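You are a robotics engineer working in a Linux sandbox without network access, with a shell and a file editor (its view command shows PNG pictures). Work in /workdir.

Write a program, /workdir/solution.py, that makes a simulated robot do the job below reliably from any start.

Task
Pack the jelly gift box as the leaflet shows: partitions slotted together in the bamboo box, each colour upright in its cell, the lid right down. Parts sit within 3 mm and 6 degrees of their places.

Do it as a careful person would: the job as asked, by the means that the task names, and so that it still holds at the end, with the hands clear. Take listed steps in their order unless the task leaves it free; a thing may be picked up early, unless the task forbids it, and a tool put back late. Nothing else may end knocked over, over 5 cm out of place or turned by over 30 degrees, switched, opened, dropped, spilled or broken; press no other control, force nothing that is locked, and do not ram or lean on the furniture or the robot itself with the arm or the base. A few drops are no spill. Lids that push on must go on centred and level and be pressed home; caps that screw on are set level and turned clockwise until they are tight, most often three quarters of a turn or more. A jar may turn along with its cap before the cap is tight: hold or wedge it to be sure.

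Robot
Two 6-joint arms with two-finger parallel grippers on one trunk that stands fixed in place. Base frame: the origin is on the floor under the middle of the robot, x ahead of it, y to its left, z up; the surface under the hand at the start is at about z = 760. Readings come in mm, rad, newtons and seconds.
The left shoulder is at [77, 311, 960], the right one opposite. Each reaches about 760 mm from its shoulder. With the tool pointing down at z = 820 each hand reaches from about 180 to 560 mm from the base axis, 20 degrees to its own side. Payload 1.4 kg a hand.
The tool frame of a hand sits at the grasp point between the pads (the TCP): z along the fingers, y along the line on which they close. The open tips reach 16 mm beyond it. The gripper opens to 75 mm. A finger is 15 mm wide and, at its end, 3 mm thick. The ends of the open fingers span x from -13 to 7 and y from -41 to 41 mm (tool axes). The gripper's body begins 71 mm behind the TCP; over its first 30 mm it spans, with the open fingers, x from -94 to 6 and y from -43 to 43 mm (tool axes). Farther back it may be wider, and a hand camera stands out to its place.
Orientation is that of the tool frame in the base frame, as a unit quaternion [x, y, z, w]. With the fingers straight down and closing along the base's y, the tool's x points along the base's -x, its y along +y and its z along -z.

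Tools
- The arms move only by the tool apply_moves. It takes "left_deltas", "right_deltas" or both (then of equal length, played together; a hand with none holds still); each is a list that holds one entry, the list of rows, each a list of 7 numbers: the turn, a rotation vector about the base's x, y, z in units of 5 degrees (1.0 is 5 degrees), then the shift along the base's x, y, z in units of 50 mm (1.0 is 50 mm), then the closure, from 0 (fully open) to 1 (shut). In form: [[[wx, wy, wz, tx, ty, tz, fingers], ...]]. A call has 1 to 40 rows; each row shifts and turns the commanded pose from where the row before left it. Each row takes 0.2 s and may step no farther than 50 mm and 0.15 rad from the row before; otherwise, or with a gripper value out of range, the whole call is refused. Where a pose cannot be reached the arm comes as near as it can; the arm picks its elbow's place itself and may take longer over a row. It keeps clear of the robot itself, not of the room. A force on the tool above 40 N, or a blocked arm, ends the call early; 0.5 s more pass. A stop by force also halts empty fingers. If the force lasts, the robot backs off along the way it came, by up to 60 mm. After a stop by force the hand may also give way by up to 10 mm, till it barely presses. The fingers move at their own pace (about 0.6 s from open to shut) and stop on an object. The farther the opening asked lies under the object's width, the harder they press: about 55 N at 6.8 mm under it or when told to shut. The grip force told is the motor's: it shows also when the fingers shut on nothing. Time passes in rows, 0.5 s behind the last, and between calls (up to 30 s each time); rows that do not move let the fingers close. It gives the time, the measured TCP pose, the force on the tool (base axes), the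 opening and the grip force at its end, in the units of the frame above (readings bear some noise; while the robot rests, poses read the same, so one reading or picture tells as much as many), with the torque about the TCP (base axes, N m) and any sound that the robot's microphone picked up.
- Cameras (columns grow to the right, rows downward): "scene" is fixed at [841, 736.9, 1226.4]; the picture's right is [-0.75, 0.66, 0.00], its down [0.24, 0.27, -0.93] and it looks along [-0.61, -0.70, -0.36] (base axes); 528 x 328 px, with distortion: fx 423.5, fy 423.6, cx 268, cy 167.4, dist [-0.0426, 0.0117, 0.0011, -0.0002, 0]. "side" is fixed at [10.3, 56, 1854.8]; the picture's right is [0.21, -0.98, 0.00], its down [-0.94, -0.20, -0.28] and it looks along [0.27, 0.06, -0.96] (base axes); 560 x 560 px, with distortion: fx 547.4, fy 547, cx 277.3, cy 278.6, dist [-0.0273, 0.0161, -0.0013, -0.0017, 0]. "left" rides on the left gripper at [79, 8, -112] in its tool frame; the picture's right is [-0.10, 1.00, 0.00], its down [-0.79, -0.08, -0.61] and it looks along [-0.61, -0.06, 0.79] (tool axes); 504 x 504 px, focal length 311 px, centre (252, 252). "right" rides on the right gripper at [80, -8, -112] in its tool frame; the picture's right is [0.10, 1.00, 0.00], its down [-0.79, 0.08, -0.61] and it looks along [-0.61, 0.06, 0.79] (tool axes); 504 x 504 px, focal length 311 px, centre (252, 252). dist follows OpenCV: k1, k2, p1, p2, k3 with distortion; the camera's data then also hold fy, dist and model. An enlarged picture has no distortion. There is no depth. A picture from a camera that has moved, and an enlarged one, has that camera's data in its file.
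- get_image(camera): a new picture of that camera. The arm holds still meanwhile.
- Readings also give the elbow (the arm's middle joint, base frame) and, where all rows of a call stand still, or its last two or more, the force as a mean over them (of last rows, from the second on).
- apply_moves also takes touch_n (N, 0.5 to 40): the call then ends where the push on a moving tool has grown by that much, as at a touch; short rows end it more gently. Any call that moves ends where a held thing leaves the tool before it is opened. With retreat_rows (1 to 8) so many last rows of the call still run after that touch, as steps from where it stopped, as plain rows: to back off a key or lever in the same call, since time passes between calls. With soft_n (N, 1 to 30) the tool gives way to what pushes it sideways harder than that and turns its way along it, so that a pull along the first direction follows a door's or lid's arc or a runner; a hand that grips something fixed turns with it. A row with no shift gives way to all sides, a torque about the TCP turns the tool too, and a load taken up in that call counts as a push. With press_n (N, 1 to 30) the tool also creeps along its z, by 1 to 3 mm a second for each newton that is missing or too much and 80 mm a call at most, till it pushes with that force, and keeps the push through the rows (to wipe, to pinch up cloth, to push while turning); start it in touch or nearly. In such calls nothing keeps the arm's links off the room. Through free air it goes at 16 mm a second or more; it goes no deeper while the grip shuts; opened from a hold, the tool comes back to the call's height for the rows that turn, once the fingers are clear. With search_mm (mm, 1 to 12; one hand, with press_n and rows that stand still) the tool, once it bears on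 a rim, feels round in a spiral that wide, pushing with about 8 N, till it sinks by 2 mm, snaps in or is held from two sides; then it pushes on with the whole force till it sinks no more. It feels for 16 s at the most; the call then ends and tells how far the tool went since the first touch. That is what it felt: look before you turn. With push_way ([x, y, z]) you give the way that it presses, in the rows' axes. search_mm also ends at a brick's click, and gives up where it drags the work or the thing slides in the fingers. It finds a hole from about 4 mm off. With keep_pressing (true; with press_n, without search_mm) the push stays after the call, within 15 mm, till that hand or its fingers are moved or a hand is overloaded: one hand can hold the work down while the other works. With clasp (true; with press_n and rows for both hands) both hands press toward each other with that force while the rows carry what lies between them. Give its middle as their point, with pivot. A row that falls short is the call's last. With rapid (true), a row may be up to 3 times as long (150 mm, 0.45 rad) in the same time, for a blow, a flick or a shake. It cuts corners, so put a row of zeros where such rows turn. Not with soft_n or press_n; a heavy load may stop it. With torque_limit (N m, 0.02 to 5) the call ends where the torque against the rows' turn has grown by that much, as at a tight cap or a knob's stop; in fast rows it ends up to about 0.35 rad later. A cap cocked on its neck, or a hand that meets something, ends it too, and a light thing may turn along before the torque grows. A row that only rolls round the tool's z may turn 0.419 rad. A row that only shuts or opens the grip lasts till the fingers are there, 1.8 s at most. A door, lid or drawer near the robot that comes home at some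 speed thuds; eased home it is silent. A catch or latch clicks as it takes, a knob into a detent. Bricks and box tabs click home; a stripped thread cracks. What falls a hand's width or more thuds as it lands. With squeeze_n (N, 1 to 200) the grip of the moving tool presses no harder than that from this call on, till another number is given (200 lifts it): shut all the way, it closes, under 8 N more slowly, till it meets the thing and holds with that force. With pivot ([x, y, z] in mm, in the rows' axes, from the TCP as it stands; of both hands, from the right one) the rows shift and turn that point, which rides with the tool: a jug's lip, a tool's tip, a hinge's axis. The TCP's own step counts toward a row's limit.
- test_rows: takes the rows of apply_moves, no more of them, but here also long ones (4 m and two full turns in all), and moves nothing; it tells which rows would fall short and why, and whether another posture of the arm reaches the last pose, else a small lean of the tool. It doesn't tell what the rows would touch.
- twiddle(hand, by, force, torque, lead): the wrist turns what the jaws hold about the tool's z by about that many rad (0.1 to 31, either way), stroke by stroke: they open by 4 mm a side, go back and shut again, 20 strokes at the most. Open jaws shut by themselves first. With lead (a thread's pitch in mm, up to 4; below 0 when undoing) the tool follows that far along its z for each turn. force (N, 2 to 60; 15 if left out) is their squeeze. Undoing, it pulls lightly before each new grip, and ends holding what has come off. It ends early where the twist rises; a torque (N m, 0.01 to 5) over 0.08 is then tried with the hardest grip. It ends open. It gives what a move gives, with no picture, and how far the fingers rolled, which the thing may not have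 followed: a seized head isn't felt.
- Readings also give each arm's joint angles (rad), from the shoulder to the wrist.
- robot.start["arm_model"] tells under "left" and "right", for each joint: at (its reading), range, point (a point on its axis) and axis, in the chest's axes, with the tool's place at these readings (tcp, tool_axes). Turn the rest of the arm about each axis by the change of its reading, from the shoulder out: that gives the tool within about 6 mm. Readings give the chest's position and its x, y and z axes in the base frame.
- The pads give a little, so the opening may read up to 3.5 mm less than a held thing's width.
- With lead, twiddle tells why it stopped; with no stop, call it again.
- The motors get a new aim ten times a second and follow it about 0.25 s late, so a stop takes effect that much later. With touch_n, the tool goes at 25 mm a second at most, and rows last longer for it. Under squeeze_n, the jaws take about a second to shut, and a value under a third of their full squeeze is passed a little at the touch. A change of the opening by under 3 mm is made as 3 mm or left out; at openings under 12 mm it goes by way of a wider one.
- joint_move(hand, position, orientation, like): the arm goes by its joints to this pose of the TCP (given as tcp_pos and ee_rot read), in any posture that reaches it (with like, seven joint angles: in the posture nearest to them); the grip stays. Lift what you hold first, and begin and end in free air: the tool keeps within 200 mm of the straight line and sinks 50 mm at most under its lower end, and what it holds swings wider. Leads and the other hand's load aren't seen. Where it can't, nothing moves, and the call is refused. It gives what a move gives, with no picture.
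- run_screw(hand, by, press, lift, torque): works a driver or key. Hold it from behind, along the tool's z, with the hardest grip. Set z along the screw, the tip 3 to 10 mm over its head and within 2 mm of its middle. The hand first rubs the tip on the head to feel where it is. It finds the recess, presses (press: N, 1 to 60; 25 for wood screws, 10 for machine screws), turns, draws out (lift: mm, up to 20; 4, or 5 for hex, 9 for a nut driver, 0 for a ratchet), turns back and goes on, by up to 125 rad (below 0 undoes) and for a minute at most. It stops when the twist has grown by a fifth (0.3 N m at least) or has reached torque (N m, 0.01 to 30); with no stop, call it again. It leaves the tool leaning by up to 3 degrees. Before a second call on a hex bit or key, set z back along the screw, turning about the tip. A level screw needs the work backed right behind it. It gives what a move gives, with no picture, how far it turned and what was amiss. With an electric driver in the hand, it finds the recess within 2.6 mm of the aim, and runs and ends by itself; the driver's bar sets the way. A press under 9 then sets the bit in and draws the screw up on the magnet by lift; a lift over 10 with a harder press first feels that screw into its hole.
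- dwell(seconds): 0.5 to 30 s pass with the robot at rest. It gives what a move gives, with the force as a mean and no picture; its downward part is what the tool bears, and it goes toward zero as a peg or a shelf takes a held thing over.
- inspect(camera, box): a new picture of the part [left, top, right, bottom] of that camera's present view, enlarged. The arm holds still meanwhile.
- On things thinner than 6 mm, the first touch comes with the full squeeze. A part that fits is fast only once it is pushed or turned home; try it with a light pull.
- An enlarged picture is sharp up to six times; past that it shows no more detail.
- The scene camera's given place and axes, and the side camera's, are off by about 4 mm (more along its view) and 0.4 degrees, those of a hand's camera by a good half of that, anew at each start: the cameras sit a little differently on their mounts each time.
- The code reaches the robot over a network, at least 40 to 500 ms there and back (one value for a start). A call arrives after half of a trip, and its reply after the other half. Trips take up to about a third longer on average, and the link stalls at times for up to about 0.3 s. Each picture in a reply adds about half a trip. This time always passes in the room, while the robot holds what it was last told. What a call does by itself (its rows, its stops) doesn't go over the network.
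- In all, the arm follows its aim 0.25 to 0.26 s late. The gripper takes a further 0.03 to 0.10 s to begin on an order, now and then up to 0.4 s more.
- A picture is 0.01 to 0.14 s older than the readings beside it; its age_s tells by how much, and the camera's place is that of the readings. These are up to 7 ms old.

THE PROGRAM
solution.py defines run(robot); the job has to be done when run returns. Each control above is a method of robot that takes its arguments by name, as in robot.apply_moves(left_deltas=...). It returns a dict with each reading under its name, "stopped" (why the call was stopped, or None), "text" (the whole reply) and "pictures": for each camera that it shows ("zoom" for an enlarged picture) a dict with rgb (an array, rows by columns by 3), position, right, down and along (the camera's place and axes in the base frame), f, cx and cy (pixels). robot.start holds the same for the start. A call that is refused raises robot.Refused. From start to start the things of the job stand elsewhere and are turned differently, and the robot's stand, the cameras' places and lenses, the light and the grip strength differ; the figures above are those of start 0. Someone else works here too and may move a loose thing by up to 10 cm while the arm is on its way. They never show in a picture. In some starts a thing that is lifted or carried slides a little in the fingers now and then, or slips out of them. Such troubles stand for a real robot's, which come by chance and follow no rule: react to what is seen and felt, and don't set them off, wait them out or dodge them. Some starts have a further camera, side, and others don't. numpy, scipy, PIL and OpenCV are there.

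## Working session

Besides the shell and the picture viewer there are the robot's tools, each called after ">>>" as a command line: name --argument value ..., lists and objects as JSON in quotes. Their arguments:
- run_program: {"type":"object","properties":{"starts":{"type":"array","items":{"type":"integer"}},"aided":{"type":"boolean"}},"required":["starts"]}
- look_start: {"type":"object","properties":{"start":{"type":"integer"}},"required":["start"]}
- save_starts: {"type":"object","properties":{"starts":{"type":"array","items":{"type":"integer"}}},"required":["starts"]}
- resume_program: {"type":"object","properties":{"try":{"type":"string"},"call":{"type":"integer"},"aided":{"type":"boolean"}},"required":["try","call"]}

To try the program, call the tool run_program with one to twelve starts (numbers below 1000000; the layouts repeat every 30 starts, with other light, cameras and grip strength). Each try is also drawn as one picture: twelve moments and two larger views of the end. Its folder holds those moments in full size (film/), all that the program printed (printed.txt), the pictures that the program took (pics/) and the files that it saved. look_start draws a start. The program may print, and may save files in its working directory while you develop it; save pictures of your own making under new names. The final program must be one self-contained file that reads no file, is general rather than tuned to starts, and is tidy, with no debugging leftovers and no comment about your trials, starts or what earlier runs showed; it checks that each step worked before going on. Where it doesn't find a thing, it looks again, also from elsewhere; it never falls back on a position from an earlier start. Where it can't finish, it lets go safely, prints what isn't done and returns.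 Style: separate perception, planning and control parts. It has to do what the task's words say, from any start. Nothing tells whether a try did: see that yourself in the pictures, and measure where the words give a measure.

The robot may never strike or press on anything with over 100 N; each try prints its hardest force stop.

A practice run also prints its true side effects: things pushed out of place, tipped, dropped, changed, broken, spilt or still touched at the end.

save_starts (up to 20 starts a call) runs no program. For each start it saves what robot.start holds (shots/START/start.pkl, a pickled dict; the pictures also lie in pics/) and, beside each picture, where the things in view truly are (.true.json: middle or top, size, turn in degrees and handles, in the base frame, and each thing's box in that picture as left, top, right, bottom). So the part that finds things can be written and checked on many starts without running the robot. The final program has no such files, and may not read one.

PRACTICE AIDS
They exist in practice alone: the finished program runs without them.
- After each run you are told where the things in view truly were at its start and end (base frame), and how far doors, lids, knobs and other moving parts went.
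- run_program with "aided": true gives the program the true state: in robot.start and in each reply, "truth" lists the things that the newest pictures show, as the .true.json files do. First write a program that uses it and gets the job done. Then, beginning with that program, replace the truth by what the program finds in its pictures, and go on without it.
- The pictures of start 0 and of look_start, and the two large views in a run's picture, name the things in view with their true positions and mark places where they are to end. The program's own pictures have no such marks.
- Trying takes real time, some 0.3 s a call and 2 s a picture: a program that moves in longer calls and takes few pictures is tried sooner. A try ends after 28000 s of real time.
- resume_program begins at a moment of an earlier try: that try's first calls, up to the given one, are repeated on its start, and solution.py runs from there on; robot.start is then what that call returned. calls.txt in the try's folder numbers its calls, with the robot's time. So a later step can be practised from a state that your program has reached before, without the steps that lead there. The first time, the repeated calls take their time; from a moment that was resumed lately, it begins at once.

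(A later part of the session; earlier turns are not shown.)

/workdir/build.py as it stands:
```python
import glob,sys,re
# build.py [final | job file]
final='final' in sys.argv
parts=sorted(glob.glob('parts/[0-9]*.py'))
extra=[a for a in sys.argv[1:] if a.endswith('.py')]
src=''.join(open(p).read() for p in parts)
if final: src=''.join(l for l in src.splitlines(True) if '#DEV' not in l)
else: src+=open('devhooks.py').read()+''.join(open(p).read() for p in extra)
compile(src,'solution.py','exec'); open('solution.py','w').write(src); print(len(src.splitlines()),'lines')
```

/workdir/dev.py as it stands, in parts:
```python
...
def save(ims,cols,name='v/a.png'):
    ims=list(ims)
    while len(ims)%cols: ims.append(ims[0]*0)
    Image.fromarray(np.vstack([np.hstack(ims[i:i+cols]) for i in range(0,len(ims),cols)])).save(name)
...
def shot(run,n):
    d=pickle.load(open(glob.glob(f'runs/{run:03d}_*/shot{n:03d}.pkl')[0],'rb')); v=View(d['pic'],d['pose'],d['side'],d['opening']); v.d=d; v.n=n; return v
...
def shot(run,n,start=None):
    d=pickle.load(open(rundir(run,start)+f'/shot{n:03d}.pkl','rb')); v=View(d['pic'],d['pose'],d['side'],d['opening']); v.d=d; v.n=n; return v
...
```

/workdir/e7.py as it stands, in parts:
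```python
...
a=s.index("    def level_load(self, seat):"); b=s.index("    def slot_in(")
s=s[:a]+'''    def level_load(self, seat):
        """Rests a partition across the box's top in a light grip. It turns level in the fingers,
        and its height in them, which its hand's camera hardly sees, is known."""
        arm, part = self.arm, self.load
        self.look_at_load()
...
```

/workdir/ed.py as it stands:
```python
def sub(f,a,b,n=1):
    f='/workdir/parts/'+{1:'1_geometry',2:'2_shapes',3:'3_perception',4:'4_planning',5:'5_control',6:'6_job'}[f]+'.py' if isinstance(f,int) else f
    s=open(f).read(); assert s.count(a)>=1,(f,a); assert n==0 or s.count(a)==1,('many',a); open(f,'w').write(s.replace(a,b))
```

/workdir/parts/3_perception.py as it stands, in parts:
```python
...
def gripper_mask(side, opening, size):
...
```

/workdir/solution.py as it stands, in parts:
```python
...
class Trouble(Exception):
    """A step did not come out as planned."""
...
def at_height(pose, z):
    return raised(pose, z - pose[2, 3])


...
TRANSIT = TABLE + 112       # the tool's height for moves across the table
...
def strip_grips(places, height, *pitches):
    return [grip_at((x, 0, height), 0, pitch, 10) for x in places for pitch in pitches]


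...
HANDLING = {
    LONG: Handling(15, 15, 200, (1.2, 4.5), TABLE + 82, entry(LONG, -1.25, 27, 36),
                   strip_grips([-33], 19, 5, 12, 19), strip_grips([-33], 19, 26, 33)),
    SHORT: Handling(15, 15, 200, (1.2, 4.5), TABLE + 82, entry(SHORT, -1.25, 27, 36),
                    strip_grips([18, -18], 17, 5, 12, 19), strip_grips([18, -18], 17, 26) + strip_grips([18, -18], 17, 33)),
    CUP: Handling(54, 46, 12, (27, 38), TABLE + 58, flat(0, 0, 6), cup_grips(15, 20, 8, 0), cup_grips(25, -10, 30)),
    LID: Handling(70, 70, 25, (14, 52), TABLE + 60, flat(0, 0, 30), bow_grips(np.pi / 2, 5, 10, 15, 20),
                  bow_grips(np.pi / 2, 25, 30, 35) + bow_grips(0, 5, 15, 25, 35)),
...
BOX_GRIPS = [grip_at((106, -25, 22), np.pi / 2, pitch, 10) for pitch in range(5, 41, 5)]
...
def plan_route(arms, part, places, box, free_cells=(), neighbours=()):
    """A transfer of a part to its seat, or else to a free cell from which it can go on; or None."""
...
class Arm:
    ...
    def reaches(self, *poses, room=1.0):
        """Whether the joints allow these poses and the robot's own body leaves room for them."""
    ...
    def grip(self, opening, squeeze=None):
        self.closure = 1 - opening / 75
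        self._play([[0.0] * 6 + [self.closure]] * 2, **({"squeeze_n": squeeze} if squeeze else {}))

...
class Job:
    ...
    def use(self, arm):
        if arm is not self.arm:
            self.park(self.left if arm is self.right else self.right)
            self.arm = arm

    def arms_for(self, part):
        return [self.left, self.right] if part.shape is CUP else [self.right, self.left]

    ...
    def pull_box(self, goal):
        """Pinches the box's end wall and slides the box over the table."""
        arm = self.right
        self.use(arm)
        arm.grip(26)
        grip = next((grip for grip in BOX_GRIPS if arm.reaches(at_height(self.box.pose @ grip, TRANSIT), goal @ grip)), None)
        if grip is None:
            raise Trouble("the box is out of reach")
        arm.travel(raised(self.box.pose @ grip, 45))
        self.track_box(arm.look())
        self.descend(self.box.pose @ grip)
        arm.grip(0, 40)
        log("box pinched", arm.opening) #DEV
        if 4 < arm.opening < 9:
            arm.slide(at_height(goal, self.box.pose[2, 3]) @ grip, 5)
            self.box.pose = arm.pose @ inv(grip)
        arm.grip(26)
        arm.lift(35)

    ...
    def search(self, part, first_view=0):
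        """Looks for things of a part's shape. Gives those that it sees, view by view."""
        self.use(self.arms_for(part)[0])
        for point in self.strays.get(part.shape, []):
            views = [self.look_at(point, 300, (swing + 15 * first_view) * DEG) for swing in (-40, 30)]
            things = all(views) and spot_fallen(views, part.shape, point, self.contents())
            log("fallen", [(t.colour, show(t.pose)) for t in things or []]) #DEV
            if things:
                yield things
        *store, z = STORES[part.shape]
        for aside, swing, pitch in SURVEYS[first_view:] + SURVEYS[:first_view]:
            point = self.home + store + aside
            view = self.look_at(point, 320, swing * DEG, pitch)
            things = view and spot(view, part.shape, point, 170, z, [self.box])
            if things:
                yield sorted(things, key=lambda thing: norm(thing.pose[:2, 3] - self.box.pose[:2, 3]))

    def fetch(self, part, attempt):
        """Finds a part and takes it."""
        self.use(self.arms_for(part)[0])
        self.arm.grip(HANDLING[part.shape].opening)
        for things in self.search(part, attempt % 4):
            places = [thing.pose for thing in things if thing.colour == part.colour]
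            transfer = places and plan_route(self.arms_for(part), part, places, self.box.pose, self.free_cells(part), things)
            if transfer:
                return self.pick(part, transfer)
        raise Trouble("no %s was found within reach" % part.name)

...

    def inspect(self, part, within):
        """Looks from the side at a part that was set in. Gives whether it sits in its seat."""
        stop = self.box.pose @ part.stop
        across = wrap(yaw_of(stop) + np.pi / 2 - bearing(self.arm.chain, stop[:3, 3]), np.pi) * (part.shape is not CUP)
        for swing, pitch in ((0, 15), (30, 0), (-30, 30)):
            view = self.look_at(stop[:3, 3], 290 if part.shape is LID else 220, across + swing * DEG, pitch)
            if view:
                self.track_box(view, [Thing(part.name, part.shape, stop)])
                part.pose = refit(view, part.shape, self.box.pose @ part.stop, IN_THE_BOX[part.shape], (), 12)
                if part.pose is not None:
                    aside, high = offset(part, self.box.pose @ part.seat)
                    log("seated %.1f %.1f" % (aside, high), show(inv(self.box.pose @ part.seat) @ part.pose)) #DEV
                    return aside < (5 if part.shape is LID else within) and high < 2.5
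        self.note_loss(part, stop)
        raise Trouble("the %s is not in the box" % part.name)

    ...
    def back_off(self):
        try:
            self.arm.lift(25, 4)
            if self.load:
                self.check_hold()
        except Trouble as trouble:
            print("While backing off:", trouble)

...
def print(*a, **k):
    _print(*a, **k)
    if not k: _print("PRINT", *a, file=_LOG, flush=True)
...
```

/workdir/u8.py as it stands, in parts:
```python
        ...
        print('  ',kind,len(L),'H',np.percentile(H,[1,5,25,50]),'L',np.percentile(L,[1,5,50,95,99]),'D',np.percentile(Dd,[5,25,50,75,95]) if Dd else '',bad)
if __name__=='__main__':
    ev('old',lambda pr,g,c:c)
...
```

View /workdir/v/a.png

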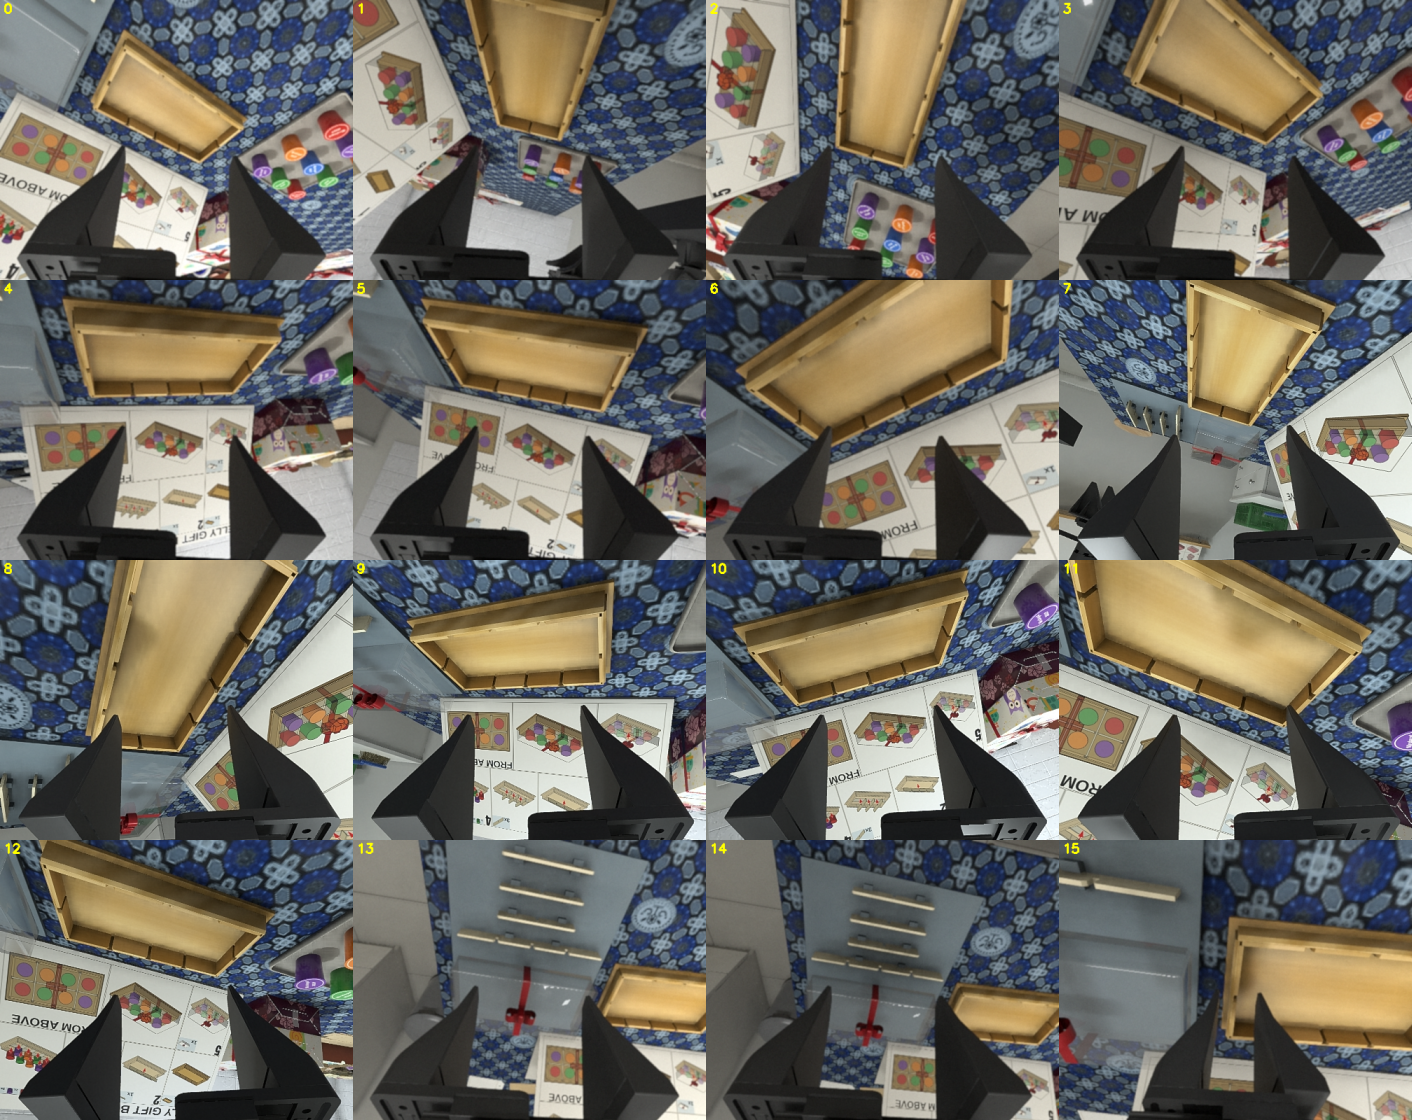

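```bash
cd /workdir && ls runs/036_start70/pics | sed -n '5,14p'; cat > leaf.py <<'E'
from dev import *
ref=shot(36,12,70).rgb.astype(np.uint8)
quad=np.float32([[158,187],[22,160],[9,222],[146,246]])  # bottom-left.. as read upright
sift=cv2.SIFT_create(); up=lambda im:cv2.resize(cv2.cvtColor(im,cv2.COLOR_RGB2GRAY),None,fx=2,fy=2,interpolation=cv2.INTER_CUBIC)
m=np.zeros((1008,1008),np.uint8); cv2.fillPoly(m,[np.int32([[0,145],[370,215],[330,360],[0,360]])*2],1); m[cv2.resize(shot(36,12,70).masked.astype(np.uint8),None,fx=2,fy=2)>0]=0
k0,d0=sift.detectAndCompute(up(ref),m); bf=cv2.BFMatcher()
dst=np.float32([[10,130],[210,130],[210,20],[10,20]]); H0=cv2.getPerspectiveTransform(dst,quad)
def panel(d):
    best=(-1,np.zeros((150,220,3),np.uint8))
    for f in sorted(glob.glob(d+'/pics/*_right.png')+glob.glob(d+'/pics/*_left.png'))[2:17]:
        im=np.array(Image.open(f).convert('RGB')); k,de=sift.detectAndCompute(up(im),None)
        M=[a for a,b in bf.knnMatch(d0,de,k=2) if a.distance<.75*b.distance]
        if len(M)<12: continue
        H,inl=cv2.findHomography(np.float32([k0[a.queryIdx].pt for a in M])/2,np.float32([k[a.trainIdx].pt for a in M])/2,cv2.RANSAC,2)
        if H is None or inl.sum()<10: continue
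        w=lambda x:cv2.warpPerspective(x,H@H0,(220,150),flags=cv2.WARP_INVERSE_MAP|cv2.INTER_CUBIC)
        vis=w((~gripper_mask(f[:-4].split('_')[-1],75,(504,504))).astype(np.float32)).mean()
        s=vis+inl.sum()/1000
        if s>best[0]: best=(s,w(im))
    return best[1]
if __name__=='__main__':
    D={}
    for r in sys.argv[1:]:
        for d in sorted(glob.glob(f'runs/{int(r):03d}_start*')): D[int(d.split('start')[1])%30]=d
    ims=[]
    for k in sorted(D):
        im=np.ascontiguousarray(panel(D[k])); cv2.putText(im,str(k),(2,14),0,.5,(255,0,0),2); ims.append(im)
    save(ims,5)
E
python leaf.py 32 34 35 36
```

```text
000_scene.json
000_scene.png
000_side.json
000_side.png
004_right.json
004_right.png
007_right.json
007_right.png
011_right.json
011_right.png
```

View /workdir/v/a.png

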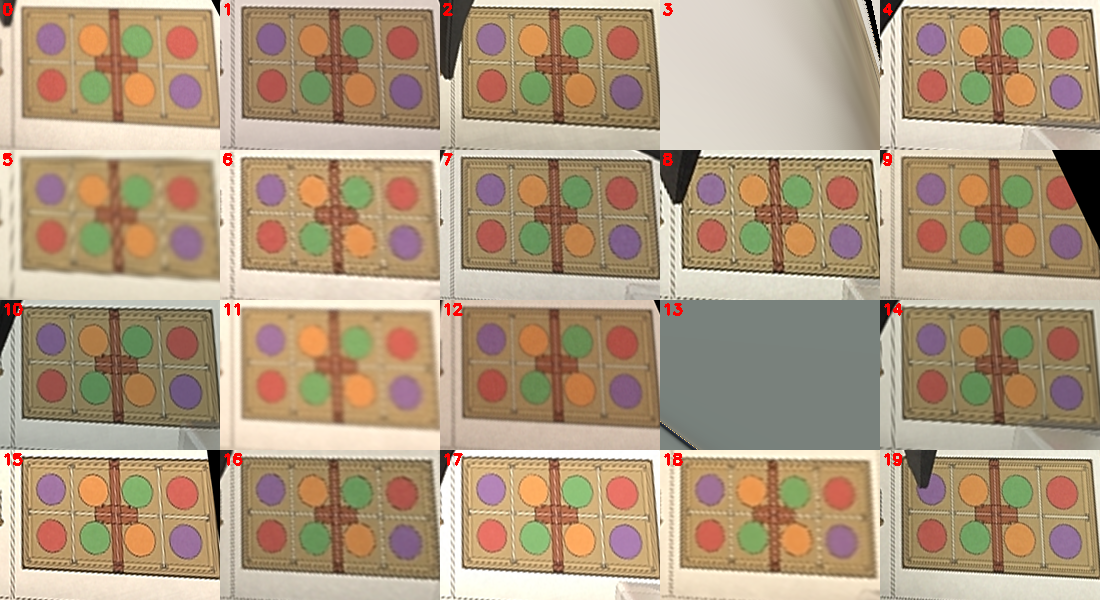

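```bash
cd /workdir && python - <<'E'
from ed import sub
sub(4,'''                    strip_grips([18, -18], 17, 5, 12, 19), strip_grips([18, -18], 17, 26) + strip_grips([18, -18], 17, 33)),
''','''                    strip_grips([18, -18], 17, 5, 12, 19),
                    strip_grips([18, -18], 17, 26) + strip_grips([18, -18], 17, 33)),
''')
sub(6,'''        grip = next((grip for grip in BOX_GRIPS if arm.reaches(at_height(self.box.pose @ grip, TRANSIT), goal @ grip)), None)
        if grip is None:
            raise Trouble("the box is out of reach")
''','''        for grip in BOX_GRIPS:
            if arm.reaches(at_height(self.box.pose @ grip, TRANSIT), goal @ grip):
                break
        else:
            raise Trouble("the box is out of reach")
''')
sub(6,'''        self.use(self.arms_for(part)[0])
        self.arm.grip(HANDLING[part.shape].opening)
''','''        arms = self.arms_for(part)
        self.use(arms[0])
        self.arm.grip(HANDLING[part.shape].opening)
''')
sub(6,"places and plan_route(self.arms_for(part), part, places,","places and plan_route(arms, part, places,")
sub(6,'''    except Trouble as trouble:
        print("Stopped:"''','''    except (Trouble, robot.Refused) as trouble:
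        print("Stopped:"''')
sub(6,'''    def inspect(self, part, within):
        """Looks from the side at a part that was set in. Gives whether it sits in its seat."""''','''    def inspect(self, part, within):
        """Looks from the side at a part that was set in. Gives whether it sits in its seat.
        The lid is centred by the box's walls once it is down, so its height is what counts."""''')
E
python build.py final; python -m pyflakes solution.py 2>&1 | head; python - <<'E'
import ast,re
s=open('/workdir/solution.py').read(); t=ast.parse(s)
names=[n.name for n in ast.walk(t) if isinstance(n,(ast.FunctionDef,ast.ClassDef))]+[x.id for n in t.body if isinstance(n,ast.Assign) for tg in n.targets for x in ast.walk(tg) if isinstance(x,ast.Name)]
print([n for n in set(names) if len(re.findall(r'\b'+n+r'\b',s))<2]); print([i for i,l in enumerate(s.splitlines()) if len(l)>120])
E
python build.py
```

```text
1637 lines
python3.13: No module named pyflakes
[]
[]
1684 lines
```

>>> run_program --starts '[71,72,73,75,76,77,78,79,95,92,105,104]' --aided true

```text
start 71: the program ran to its end; ended at 1255 s after 628 calls; force stops 0; side effects: none; picture: runs/041_start71/film.png
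truly, at the start (base frame, mm): bamboo box middle [439.0, -150.0, 773.0], turned -88.0 degrees; jelly cup middle [292.0, 160.0, 783.0], turned -75.0 degrees; jelly cup middle [297.0, 103.0, 783.0], turned 80.0 degrees; jelly cup middle [326.0, 31.0, 783.0], turned 5.0 degrees; jelly cup middle [356.0, 166.0, 783.0], turned -179.0 degrees; jelly cup middle [391.0, 48.0, 783.0], turned 125.0 degrees; jelly cup middle [422.0, 194.0, 783.0], turned 165.0 degrees; jelly cup middle [439.0, 129.0, 783.0], turned -155.0 degrees; jelly cup middle [456.0, 64.0, 783.0], turned -115.0 degrees; long partition middle [382.0, -421.0, 777.0], turned -88.0 degrees; short partition middle [280.0, -424.0, 777.0], turned -88.0 degrees; short partition middle [314.0, -423.0, 777.0], turned -88.0 degrees; short partition middle [348.0, -422.0, 777.0], turned -88.0 degrees; clear lid middle [487.0, -417.0, 799.0], turned -88.0 degrees; blue jelly cup middle [374.0, 112.0, 783.0], turned 85.0 degrees; jelly tray middle [374.0, 112.0, 766.0], turned -75.0 degrees
truly, at the end (base frame, mm): bamboo box middle [392.0, -151.0, 773.0], turned -88.0 degrees; jelly cup middle [366.0, -178.0, 784.0], turned -111.0 degrees; jelly cup middle [416.0, -72.0, 784.0], turned 74.0 degrees; jelly cup middle [419.0, -228.0, 784.0], turned -27.0 degrees; jelly cup middle [419.0, -176.0, 784.0], turned 137.0 degrees; jelly cup middle [417.0, -124.0, 784.0], turned 101.0 degrees; jelly cup middle [365.0, -73.0, 784.0], turned 130.0 degrees; jelly cup middle [365.0, -125.0, 784.0], turned 175.0 degrees; jelly cup middle [368.0, -229.0, 784.0], turned -160.0 degrees; long partition middle [393.0, -151.0, 776.0], turned 92.0 degrees; short partition middle [394.0, -203.0, 776.0], turned 2.0 degrees; short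 partition middle [392.0, -151.0, 776.0], turned 2.0 degrees; short partition middle [391.0, -99.0, 776.0], turned 2.0 degrees; clear lid middle [393.0, -150.0, 798.0], turned -88.0 degrees; partition board middle [411.0, -420.0, 767.0], turned -88.0 degrees; blue jelly cup middle [374.0, 112.0, 783.0], turned 85.0 degrees

start 72: the program ran to its end; ended at 1002 s after 486 calls; force stops 0; side effects: none; picture: runs/041_start72/film.png
truly, at the start (base frame, mm): bamboo box middle [514.0, 8.0, 773.0], turned -88.0 degrees; jelly cup middle [374.0, 324.0, 783.0], turned -93.0 degrees; jelly cup middle [352.0, 253.0, 783.0], turned 166.0 degrees; jelly cup middle [367.0, 190.0, 783.0], turned -13.0 degrees; jelly cup middle [441.0, 321.0, 783.0], turned 27.0 degrees; jelly cup middle [434.0, 187.0, 783.0], turned 107.0 degrees; jelly cup middle [507.0, 317.0, 783.0], turned 147.0 degrees; jelly cup middle [504.0, 251.0, 783.0], turned -173.0 degrees; jelly cup middle [519.0, 190.0, 783.0], turned -50.0 degrees; long partition middle [418.0, -264.0, 777.0], turned -90.0 degrees; short partition middle [316.0, -264.0, 777.0], turned -90.0 degrees; short partition middle [350.0, -264.0, 777.0], turned -90.0 degrees; short partition middle [384.0, -264.0, 777.0], turned -90.0 degrees; clear lid middle [604.0, -297.0, 799.0], turned 4.0 degrees; blue jelly cup middle [437.0, 254.0, 783.0], turned 67.0 degrees; jelly tray middle [437.0, 254.0, 766.0], turned -93.0 degrees
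truly, at the end (base frame, mm): bamboo box middle [382.0, 7.0, 773.0], turned -90.0 degrees; jelly cup middle [356.0, -20.0, 784.0], turned -144.0 degrees; jelly cup middle [408.0, 84.0, 784.0], turned 143.0 degrees; jelly cup middle [408.0, -72.0, 784.0], turned -40.0 degrees; jelly cup middle [408.0, -19.0, 784.0], turned -18.0 degrees; jelly cup middle [408.0, 32.0, 784.0], turned 86.0 degrees; jelly cup middle [355.0, 85.0, 784.0], turned 109.0 degrees; jelly cup middle [356.0, 34.0, 784.0], turned 152.0 degrees; jelly cup middle [356.0, -72.0, 784.0], turned -88.0 degrees; long partition middle [383.0, 7.0, 776.0], turned -90.0 degrees; short partition middle [382.0, -46.0, 776.0], turned -180.0 degrees; short partition middle [383.0, 7.0, 776.0], turned 180.0 degrees; short partition middle [383.0, 59.0, 776.0], turned 180.0 degrees; clear lid middle [383.0, 6.0, 798.0], turned 89.0 degrees; blue jelly cup middle [437.0, 254.0, 783.0], turned 67.0 degrees; partition board middle [444.0, -264.0, 767.0], turned -90.0 degrees

start 73: the program ran to its end; ended at 967 s after 531 calls; force stops 0; side effects: none; picture: runs/041_start73/film.png
truly, at the start (base frame, mm): bamboo box middle [391.0, -77.0, 773.0], turned -89.0 degrees; jelly cup middle [256.0, 242.0, 783.0], turned -95.0 degrees; jelly cup middle [261.0, 181.0, 783.0], turned 162.0 degrees; jelly cup middle [245.0, 109.0, 783.0], turned -15.0 degrees; jelly cup middle [323.0, 237.0, 783.0], turned 25.0 degrees; jelly cup middle [312.0, 103.0, 783.0], turned 105.0 degrees; jelly cup middle [390.0, 231.0, 783.0], turned 145.0 degrees; jelly cup middle [384.0, 164.0, 783.0], turned -175.0 degrees; jelly cup middle [387.0, 102.0, 783.0], turned 113.0 degrees; long partition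 middle [328.0, -370.0, 777.0], turned -90.0 degrees; short partition middle [226.0, -370.0, 777.0], turned -90.0 degrees; short partition middle [260.0, -370.0, 777.0], turned -90.0 degrees; short partition middle [294.0, -370.0, 777.0], turned -90.0 degrees; clear lid middle [433.0, -370.0, 799.0], turned -90.0 degrees; blue jelly cup middle [317.0, 170.0, 783.0], turned 65.0 degrees; jelly tray middle [317.0, 170.0, 766.0], turned -95.0 degrees
truly, at the end (base frame, mm): bamboo box middle [394.0, -77.0, 773.0], turned -89.0 degrees; jelly cup middle [419.0, -49.0, 784.0], turned -139.0 degrees; jelly cup middle [417.0, 2.0, 784.0], turned 152.0 degrees; jelly cup middle [420.0, -154.0, 784.0], turned -36.0 degrees; jelly cup middle [420.0, -102.0, 784.0], turned -21.0 degrees; jelly cup middle [368.0, -102.0, 784.0], turned 90.0 degrees; jelly cup middle [366.0, 1.0, 784.0], turned 113.0 degrees; jelly cup middle [367.0, -51.0, 784.0], turned 160.0 degrees; jelly cup middle [368.0, -155.0, 784.0], turned 81.0 degrees; long partition middle [394.0, -77.0, 776.0], turned 91.0 degrees; short partition middle [395.0, -128.0, 776.0], turned 1.0 degrees; short partition middle [394.0, -76.0, 776.0], turned 1.0 degrees; short partition middle [394.0, -25.0, 776.0], turned 1.0 degrees; clear lid middle [395.0, -75.0, 798.0], turned -89.0 degrees; partition board middle [358.0, -370.0, 767.0], turned -90.0 degrees; blue jelly cup middle [317.0, 170.0, 783.0], turned 65.0 degrees

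start 75: the program ran to its end; ended at 1021 s after 503 calls; force stops 0; side effects: none; picture: runs/041_start75/film.png
truly, at the start (base frame, mm): bamboo box middle [512.0, 67.0, 773.0], turned -86.0 degrees; jelly cup middle [390.0, 408.0, 783.0], turned -83.0 degrees; jelly cup middle [363.0, 349.0, 783.0], turned -125.0 degrees; jelly cup middle [362.0, 291.0, 783.0], turned -28.0 degrees; jelly cup middle [452.0, 393.0, 783.0], turned 162.0 degrees; jelly cup middle [426.0, 271.0, 783.0], turned 92.0 degrees; jelly cup middle [512.0, 375.0, 783.0], turned -179.0 degrees; jelly cup middle [510.0, 315.0, 783.0], turned 172.0 degrees; jelly cup middle [490.0, 251.0, 783.0], turned -148.0 degrees; long partition middle [424.0, -205.0, 777.0], turned -90.0 degrees; short partition middle [322.0, -204.0, 777.0], turned -90.0 degrees; short partition middle [356.0, -205.0, 777.0], turned -90.0 degrees; short partition middle [390.0, -205.0, 777.0], turned -90.0 degrees; clear lid middle [582.0, -254.0, 799.0], turned -7.0 degrees; blue jelly cup middle [446.0, 335.0, 783.0], turned 52.0 degrees; jelly tray middle [446.0, 335.0, 766.0], turned -108.0 degrees
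truly, at the end (base frame, mm): bamboo box middle [420.0, 66.0, 773.0], turned -86.0 degrees; jelly cup middle [395.0, 39.0, 784.0], turned -140.0 degrees; jelly cup middle [399.0, -13.0, 784.0], turned -179.0 degrees; jelly cup middle [388.0, 143.0, 784.0], turned -54.0 degrees; jelly cup middle [392.0, 90.0, 784.0], turned 114.0 degrees; jelly cup middle [443.0, 93.0, 784.0], turned 67.0 degrees; jelly cup middle [449.0, -11.0, 784.0], turned 130.0 degrees; jelly cup middle [448.0, 42.0, 784.0], turned 134.0 degrees; jelly cup middle [440.0, 145.0, 784.0], turned -165.0 degrees; long partition middle [420.0, 66.0, 776.0], turned -86.0 degrees; short partition middle [423.0, 14.0, 776.0], turned -176.0 degrees; short partition middle [419.0, 65.0, 776.0], turned -176.0 degrees; short partition middle [417.0, 117.0, 776.0], turned -176.0 degrees; clear lid middle [420.0, 66.0, 798.0], turned 94.0 degrees; blue jelly cup middle [446.0, 335.0, 783.0], turned 52.0 degrees; jelly tray middle [446.0, 335.0, 766.0], turned -108.0 degrees

start 76: the program ran to its end; ended at 1423 s after 648 calls; force stops 0; side effects: none; picture: runs/041_start76/film.png
truly, at the start (base frame, mm): bamboo box middle [450.0, -150.0, 773.0], turned -90.0 degrees; jelly cup middle [320.0, 181.0, 783.0], turned -99.0 degrees; jelly cup middle [310.0, 115.0, 783.0], turned -59.0 degrees; jelly cup middle [300.0, 31.0, 783.0], turned 124.0 degrees; jelly cup middle [386.0, 171.0, 783.0], turned 21.0 degrees; jelly cup middle [366.0, 39.0, 783.0], turned 101.0 degrees; jelly cup middle [452.0, 161.0, 783.0], turned 141.0 degrees; jelly cup middle [442.0, 95.0, 783.0], turned -179.0 degrees; jelly cup middle [432.0, 29.0, 783.0], turned -139.0 degrees; long partition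 middle [378.0, -409.0, 777.0], turned -94.0 degrees; short partition middle [276.0, -402.0, 777.0], turned -94.0 degrees; short partition middle [310.0, -404.0, 777.0], turned -94.0 degrees; short partition middle [344.0, -407.0, 777.0], turned -94.0 degrees; clear lid middle [483.0, -415.0, 799.0], turned -94.0 degrees; blue jelly cup middle [376.0, 105.0, 783.0], turned 61.0 degrees; jelly tray middle [376.0, 105.0, 766.0], turned -99.0 degrees
truly, at the end (base frame, mm): bamboo box middle [402.0, -142.0, 773.0], turned -94.0 degrees; jelly cup middle [430.0, -117.0, 784.0], turned -137.0 degrees; jelly cup middle [433.0, -65.0, 784.0], turned -67.0 degrees; jelly cup middle [423.0, -221.0, 784.0], turned 95.0 degrees; jelly cup middle [426.0, -169.0, 784.0], turned -18.0 degrees; jelly cup middle [374.0, -166.0, 784.0], turned 79.0 degrees; jelly cup middle [382.0, -62.0, 784.0], turned 113.0 degrees; jelly cup middle [378.0, -115.0, 784.0], turned 157.0 degrees; jelly cup middle [372.0, -218.0, 784.0], turned -173.0 degrees; long partition middle [403.0, -143.0, 776.0], turned 86.0 degrees; short partition middle [399.0, -194.0, 776.0], turned -4.0 degrees; short partition middle [403.0, -142.0, 776.0], turned -4.0 degrees; short partition middle [406.0, -90.0, 776.0], turned -4.0 degrees; clear lid middle [401.0, -141.0, 798.0], turned -94.0 degrees; partition board middle [407.0, -411.0, 767.0], turned -94.0 degrees; blue jelly cup middle [376.0, 105.0, 783.0], turned 61.0 degrees

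start 77: the program ran to its end; ended at 1053 s after 496 calls; force stops 0; side effects: none; picture: runs/041_start77/film.png
truly, at the start (base frame, mm): bamboo box middle [507.0, 42.0, 773.0], turned -95.0 degrees; jelly cup middle [376.0, 368.0, 783.0], turned -88.0 degrees; jelly cup middle [361.0, 298.0, 783.0], turned -66.0 degrees; jelly cup middle [380.0, 234.0, 783.0], turned -8.0 degrees; jelly cup middle [443.0, 370.0, 783.0], turned 32.0 degrees; jelly cup middle [447.0, 236.0, 783.0], turned 112.0 degrees; jelly cup middle [510.0, 372.0, 783.0], turned 152.0 degrees; jelly cup middle [512.0, 305.0, 783.0], turned -168.0 degrees; jelly cup middle [510.0, 222.0, 783.0], turned -48.0 degrees; long partition middle [428.0, -220.0, 777.0], turned -90.0 degrees; short partition middle [326.0, -220.0, 777.0], turned -90.0 degrees; short partition middle [360.0, -220.0, 777.0], turned -90.0 degrees; short partition middle [394.0, -220.0, 777.0], turned -90.0 degrees; clear lid middle [533.0, -220.0, 799.0], turned -90.0 degrees; partition board middle [455.0, -220.0, 767.0], turned -90.0 degrees; blue jelly cup middle [445.0, 303.0, 783.0], turned 72.0 degrees
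truly, at the end (base frame, mm): bamboo box middle [388.0, 51.0, 773.0], turned -90.0 degrees; jelly cup middle [361.0, 25.0, 784.0], turned -145.0 degrees; jelly cup middle [413.0, 129.0, 784.0], turned -94.0 degrees; jelly cup middle [412.0, -27.0, 784.0], turned -41.0 degrees; jelly cup middle [361.0, 76.0, 784.0], turned -17.0 degrees; jelly cup middle [413.0, 76.0, 784.0], turned 87.0 degrees; jelly cup middle [362.0, 128.0, 784.0], turned 111.0 degrees; jelly cup middle [413.0, 25.0, 784.0], turned 152.0 degrees; jelly cup middle [361.0, -27.0, 784.0], turned -87.0 degrees; long partition middle [388.0, 51.0, 776.0], turned -90.0 degrees; short partition middle [388.0, -1.0, 776.0], turned 180.0 degrees; short partition middle [388.0, 51.0, 776.0], turned 180.0 degrees; short partition middle [389.0, 103.0, 776.0], turned -180.0 degrees; clear lid middle [388.0, 51.0, 798.0], turned -90.0 degrees; blue jelly cup middle [445.0, 303.0, 783.0], turned 72.0 degrees; jelly tray middle [445.0, 303.0, 766.0], turned -88.0 degrees
Trying again: the orange cup is not where it was

start 78: the program ran to its end; ended at 962 s after 486 calls; force stops 0; side effects: none; picture: runs/041_start78/film.png
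truly, at the start (base frame, mm): bamboo box middle [567.0, 60.0, 773.0], turned -88.0 degrees; jelly cup middle [409.0, 377.0, 783.0], turned -88.0 degrees; jelly cup middle [412.0, 323.0, 783.0], turned -63.0 degrees; jelly cup middle [414.0, 243.0, 783.0], turned -8.0 degrees; jelly cup middle [476.0, 379.0, 783.0], turned 32.0 degrees; jelly cup middle [481.0, 245.0, 783.0], turned 112.0 degrees; jelly cup middle [543.0, 382.0, 783.0], turned 152.0 degrees; jelly cup middle [545.0, 315.0, 783.0], turned -168.0 degrees; jelly cup middle [566.0, 236.0, 783.0], turned -51.0 degrees; long partition middle [477.0, -220.0, 777.0], turned -89.0 degrees; short partition middle [375.0, -221.0, 777.0], turned -89.0 degrees; short partition middle [409.0, -221.0, 777.0], turned -89.0 degrees; short partition middle [443.0, -221.0, 777.0], turned -89.0 degrees; clear lid middle [582.0, -219.0, 799.0], turned -89.0 degrees; partition board middle [504.0, -220.0, 767.0], turned -89.0 degrees; blue jelly cup middle [478.0, 312.0, 783.0], turned 72.0 degrees
truly, at the end (base frame, mm): bamboo box middle [418.0, 57.0, 773.0], turned -89.0 degrees; jelly cup middle [394.0, 31.0, 784.0], turned -160.0 degrees; jelly cup middle [444.0, 136.0, 784.0], turned -90.0 degrees; jelly cup middle [446.0, -21.0, 784.0], turned -39.0 degrees; jelly cup middle [391.0, 84.0, 784.0], turned -12.0 degrees; jelly cup middle [443.0, 84.0, 784.0], turned 90.0 degrees; jelly cup middle [389.0, 135.0, 784.0], turned 116.0 degrees; jelly cup middle [445.0, 31.0, 784.0], turned 155.0 degrees; jelly cup middle [393.0, -21.0, 784.0], turned -88.0 degrees; long partition middle [419.0, 57.0, 776.0], turned -89.0 degrees; short partition middle [419.0, 6.0, 776.0], turned -179.0 degrees; short partition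 middle [418.0, 110.0, 776.0], turned -179.0 degrees; short partition middle [419.0, 57.0, 776.0], turned -179.0 degrees; clear lid middle [419.0, 59.0, 798.0], turned -89.0 degrees; blue jelly cup middle [479.0, 312.0, 783.0], turned 72.0 degrees; jelly tray middle [479.0, 312.0, 766.0], turned -88.0 degrees

start 79: the program ran to its end; ended at 800 s after 435 calls; force stops 0; side effects: none; picture: runs/041_start79/film.png
truly, at the start (base frame, mm): bamboo box middle [397.0, 0.0, 773.0], turned -120.0 degrees; jelly cup middle [251.0, 329.0, 783.0], turned -80.0 degrees; jelly cup middle [263.0, 263.0, 783.0], turned -40.0 degrees; jelly cup middle [275.0, 198.0, 783.0], turned 0.0 degrees; jelly cup middle [302.0, 358.0, 783.0], turned 81.0 degrees; jelly cup middle [341.0, 209.0, 783.0], turned 120.0 degrees; jelly cup middle [383.0, 353.0, 783.0], turned 160.0 degrees; jelly cup middle [408.0, 286.0, 783.0], turned -174.0 degrees; jelly cup middle [407.0, 221.0, 783.0], turned -120.0 degrees; long partition middle [329.0, -279.0, 777.0], turned -89.0 degrees; short partition middle [227.0, -280.0, 777.0], turned -89.0 degrees; short partition middle [261.0, -279.0, 777.0], turned -89.0 degrees; short partition middle [295.0, -279.0, 777.0], turned -89.0 degrees; clear lid middle [513.0, -298.0, 799.0], turned -176.0 degrees; blue jelly cup middle [329.0, 275.0, 783.0], turned 80.0 degrees; jelly tray middle [329.0, 275.0, 766.0], turned -80.0 degrees
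truly, at the end (base frame, mm): bamboo box middle [400.0, 1.0, 773.0], turned -120.0 degrees; jelly cup middle [435.0, 10.0, 784.0], turned -107.0 degrees; jelly cup middle [460.0, 56.0, 784.0], turned -82.0 degrees; jelly cup middle [383.0, -80.0, 784.0], turned -24.0 degrees; jelly cup middle [389.0, 36.0, 784.0], turned 28.0 degrees; jelly cup middle [364.0, -9.0, 784.0], turned 93.0 degrees; jelly cup middle [415.0, 81.0, 784.0], turned 119.0 degrees; jelly cup middle [410.0, -34.0, 784.0], turned 144.0 degrees; jelly cup middle [338.0, -54.0, 784.0], turned -159.0 degrees; long partition middle [400.0, 1.0, 776.0], turned -120.0 degrees; short partition middle [374.0, -45.0, 776.0], turned 150.0 degrees; short partition middle [400.0, 0.0, 776.0], turned 151.0 degrees; short partition middle [426.0, 46.0, 776.0], turned 151.0 degrees; clear lid middle [400.0, 1.0, 798.0], turned -119.0 degrees; blue jelly cup middle [329.0, 275.0, 783.0], turned 80.0 degrees; jelly tray middle [329.0, 275.0, 766.0], turned -80.0 degrees

start 95: the program ran to its end; ended at 1233 s after 571 calls; force stops 0; side effects: none; picture: runs/041_start95/film.png
truly, at the start (base frame, mm): bamboo box middle [549.0, -105.0, 773.0], turned -99.0 degrees; jelly cup middle [437.0, 212.0, 783.0], turned -79.0 degrees; jelly cup middle [417.0, 153.0, 783.0], turned -47.0 degrees; jelly cup middle [420.0, 86.0, 783.0], turned -7.0 degrees; jelly cup middle [490.0, 242.0, 783.0], turned -168.0 degrees; jelly cup middle [487.0, 90.0, 783.0], turned 113.0 degrees; jelly cup middle [547.0, 227.0, 783.0], turned 153.0 degrees; jelly cup middle [568.0, 166.0, 783.0], turned 46.0 degrees; jelly cup middle [554.0, 93.0, 783.0], turned -127.0 degrees; long partition middle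 [460.0, -368.0, 777.0], turned -89.0 degrees; short partition middle [358.0, -369.0, 777.0], turned -89.0 degrees; short partition middle [392.0, -369.0, 777.0], turned -89.0 degrees; short partition middle [426.0, -368.0, 777.0], turned -89.0 degrees; clear lid middle [612.0, -426.0, 799.0], turned -174.0 degrees; partition board middle [487.0, -367.0, 767.0], turned -89.0 degrees; blue jelly cup middle [484.0, 157.0, 783.0], turned 73.0 degrees
truly, at the end (base frame, mm): bamboo box middle [403.0, -101.0, 773.0], turned -89.0 degrees; jelly cup middle [428.0, -73.0, 784.0], turned -111.0 degrees; jelly cup middle [376.0, -179.0, 784.0], turned -91.0 degrees; jelly cup middle [429.0, -178.0, 784.0], turned -46.0 degrees; jelly cup middle [428.0, -126.0, 784.0], turned 138.0 degrees; jelly cup middle [377.0, -126.0, 784.0], turned 85.0 degrees; jelly cup middle [375.0, -22.0, 784.0], turned 116.0 degrees; jelly cup middle [376.0, -75.0, 784.0], turned 10.0 degrees; jelly cup middle [427.0, -22.0, 784.0], turned -146.0 degrees; long partition middle [403.0, -101.0, 776.0], turned 91.0 degrees; short partition middle [404.0, -153.0, 776.0], turned 1.0 degrees; short partition middle [402.0, -48.0, 776.0], turned 1.0 degrees; short partition middle [403.0, -101.0, 776.0], turned 1.0 degrees; clear lid middle [404.0, -100.0, 798.0], turned -89.0 degrees; partition board middle [487.0, -367.0, 767.0], turned -89.0 degrees; blue jelly cup middle [484.0, 157.0, 783.0], turned 73.0 degrees
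Trying again: the box was not where it had been

start 92: the program ran to its end; ended at 1119 s after 600 calls; force stops 0; side effects: none; picture: runs/041_start92/film.png
truly, at the start (base frame, mm): bamboo box middle [394.0, -111.0, 773.0], turned -90.0 degrees; jelly cup middle [227.0, 219.0, 783.0], turned -97.0 degrees; jelly cup middle [219.0, 153.0, 783.0], turned -57.0 degrees; jelly cup middle [211.0, 86.0, 783.0], turned -17.0 degrees; jelly cup middle [293.0, 212.0, 783.0], turned 23.0 degrees; jelly cup middle [278.0, 79.0, 783.0], turned 103.0 degrees; jelly cup middle [360.0, 204.0, 783.0], turned 143.0 degrees; jelly cup middle [352.0, 137.0, 783.0], turned -177.0 degrees; jelly cup middle [344.0, 71.0, 783.0], turned -137.0 degrees; long partition middle [278.0, -370.0, 777.0], turned -90.0 degrees; short partition middle [176.0, -370.0, 777.0], turned -90.0 degrees; short partition middle [210.0, -370.0, 777.0], turned -90.0 degrees; short partition middle [244.0, -370.0, 777.0], turned -90.0 degrees; clear lid middle [383.0, -370.0, 799.0], turned -90.0 degrees; blue jelly cup middle [285.0, 145.0, 783.0], turned 63.0 degrees; jelly tray middle [285.0, 145.0, 766.0], turned -97.0 degrees
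truly, at the end (base frame, mm): bamboo box middle [396.0, -112.0, 773.0], turned -89.0 degrees; jelly cup middle [421.0, -85.0, 784.0], turned -145.0 degrees; jelly cup middle [422.0, -33.0, 784.0], turned -75.0 degrees; jelly cup middle [368.0, -33.0, 784.0], turned -48.0 degrees; jelly cup middle [423.0, -136.0, 784.0], turned -19.0 degrees; jelly cup middle [371.0, -138.0, 784.0], turned 94.0 degrees; jelly cup middle [424.0, -189.0, 784.0], turned 90.0 degrees; jelly cup middle [371.0, -86.0, 784.0], turned 161.0 degrees; jelly cup middle [371.0, -189.0, 784.0], turned -167.0 degrees; long partition middle [397.0, -112.0, 776.0], turned 91.0 degrees; short partition middle [397.0, -163.0, 776.0], turned -179.0 degrees; short partition middle [396.0, -112.0, 776.0], turned 1.0 degrees; short partition middle [396.0, -60.0, 776.0], turned 1.0 degrees; clear lid middle [396.0, -110.0, 798.0], turned -89.0 degrees; partition board middle [324.0, -370.0, 767.0], turned -90.0 degrees; blue jelly cup middle [285.0, 145.0, 783.0], turned 63.0 degrees

start 105: the program ran to its end; ended at 1090 s after 498 calls; force stops 0; side effects: none; picture: runs/041_start105/film.png
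truly, at the start (base frame, mm): bamboo box middle [512.0, 67.0, 773.0], turned -86.0 degrees; jelly cup middle [390.0, 408.0, 783.0], turned -83.0 degrees; jelly cup middle [363.0, 349.0, 783.0], turned -125.0 degrees; jelly cup middle [362.0, 291.0, 783.0], turned -28.0 degrees; jelly cup middle [452.0, 393.0, 783.0], turned 162.0 degrees; jelly cup middle [426.0, 271.0, 783.0], turned 92.0 degrees; jelly cup middle [512.0, 375.0, 783.0], turned -179.0 degrees; jelly cup middle [510.0, 315.0, 783.0], turned 172.0 degrees; jelly cup middle [490.0, 251.0, 783.0], turned -148.0 degrees; long partition middle [424.0, -205.0, 777.0], turned -90.0 degrees; short partition middle [322.0, -204.0, 777.0], turned -90.0 degrees; short partition middle [356.0, -205.0, 777.0], turned -90.0 degrees; short partition middle [390.0, -205.0, 777.0], turned -90.0 degrees; clear lid middle [582.0, -254.0, 799.0], turned -7.0 degrees; blue jelly cup middle [446.0, 335.0, 783.0], turned 52.0 degrees; jelly tray middle [446.0, 335.0, 766.0], turned -108.0 degrees
truly, at the end (base frame, mm): bamboo box middle [388.0, 65.0, 773.0], turned -90.0 degrees; jelly cup middle [361.0, 38.0, 784.0], turned -143.0 degrees; jelly cup middle [413.0, 142.0, 784.0], turned -160.0 degrees; jelly cup middle [360.0, 142.0, 784.0], turned -55.0 degrees; jelly cup middle [361.0, 90.0, 784.0], turned 111.0 degrees; jelly cup middle [414.0, 90.0, 784.0], turned 65.0 degrees; jelly cup middle [413.0, -14.0, 784.0], turned 128.0 degrees; jelly cup middle [413.0, 39.0, 784.0], turned 131.0 degrees; jelly cup middle [361.0, -15.0, 784.0], turned 165.0 degrees; long partition middle [388.0, 65.0, 776.0], turned -90.0 degrees; short partition middle [387.0, 12.0, 776.0], turned -180.0 degrees; short partition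 middle [388.0, 64.0, 776.0], turned -180.0 degrees; short partition middle [388.0, 117.0, 776.0], turned -180.0 degrees; clear lid middle [389.0, 64.0, 798.0], turned 90.0 degrees; blue jelly cup middle [446.0, 335.0, 783.0], turned 52.0 degrees; jelly tray middle [446.0, 335.0, 766.0], turned -108.0 degrees
Trying again: the purple cup is not where it was

start 104: the program ran to its end; ended at 1180 s after 592 calls; force stops 0; side effects: none; picture: runs/041_start104/film.png
truly, at the start (base frame, mm): bamboo box middle [499.0, -94.0, 773.0], turned -71.0 degrees; jelly cup middle [376.0, 244.0, 783.0], turned -93.0 degrees; jelly cup middle [372.0, 177.0, 783.0], turned -53.0 degrees; jelly cup middle [369.0, 110.0, 783.0], turned -13.0 degrees; jelly cup middle [443.0, 241.0, 783.0], turned 27.0 degrees; jelly cup middle [435.0, 107.0, 783.0], turned 107.0 degrees; jelly cup middle [509.0, 237.0, 783.0], turned 147.0 degrees; jelly cup middle [506.0, 170.0, 783.0], turned -173.0 degrees; jelly cup middle [516.0, 86.0, 783.0], turned -150.0 degrees; long partition middle [428.0, -370.0, 777.0], turned -90.0 degrees; short partition middle [326.0, -370.0, 777.0], turned -90.0 degrees; short partition middle [360.0, -370.0, 777.0], turned -90.0 degrees; short partition middle [394.0, -370.0, 777.0], turned -90.0 degrees; clear lid middle [533.0, -370.0, 799.0], turned -90.0 degrees; partition board middle [455.0, -370.0, 767.0], turned -90.0 degrees; blue jelly cup middle [439.0, 174.0, 783.0], turned 67.0 degrees
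truly, at the end (base frame, mm): bamboo box middle [390.0, -98.0, 773.0], turned -90.0 degrees; jelly cup middle [364.0, -125.0, 784.0], turned -138.0 degrees; jelly cup middle [415.0, -19.0, 784.0], turned -74.0 degrees; jelly cup middle [418.0, -175.0, 784.0], turned -51.0 degrees; jelly cup middle [363.0, -71.0, 784.0], turned -16.0 degrees; jelly cup middle [415.0, -71.0, 784.0], turned 87.0 degrees; jelly cup middle [364.0, -21.0, 784.0], turned 107.0 degrees; jelly cup middle [416.0, -123.0, 784.0], turned 141.0 degrees; jelly cup middle [363.0, -176.0, 784.0], turned 169.0 degrees; long partition middle [391.0, -97.0, 776.0], turned 90.0 degrees; short partition middle [391.0, -150.0, 776.0], turned 0.0 degrees; short partition middle [391.0, -97.0, 776.0], turned 0.0 degrees; short partition middle [391.0, -45.0, 776.0], turned 0.0 degrees; clear lid middle [390.0, -98.0, 798.0], turned -90.0 degrees; partition board middle [456.0, -370.0, 767.0], turned -90.0 degrees; blue jelly cup middle [439.0, 174.0, 783.0], turned 67.0 degrees
Trying again: the right arm stopped: stopped in row 4 (right hand): the held thing left the tool; the commanded pose is now the measured one
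While backing off: the lid is not in the hand
```

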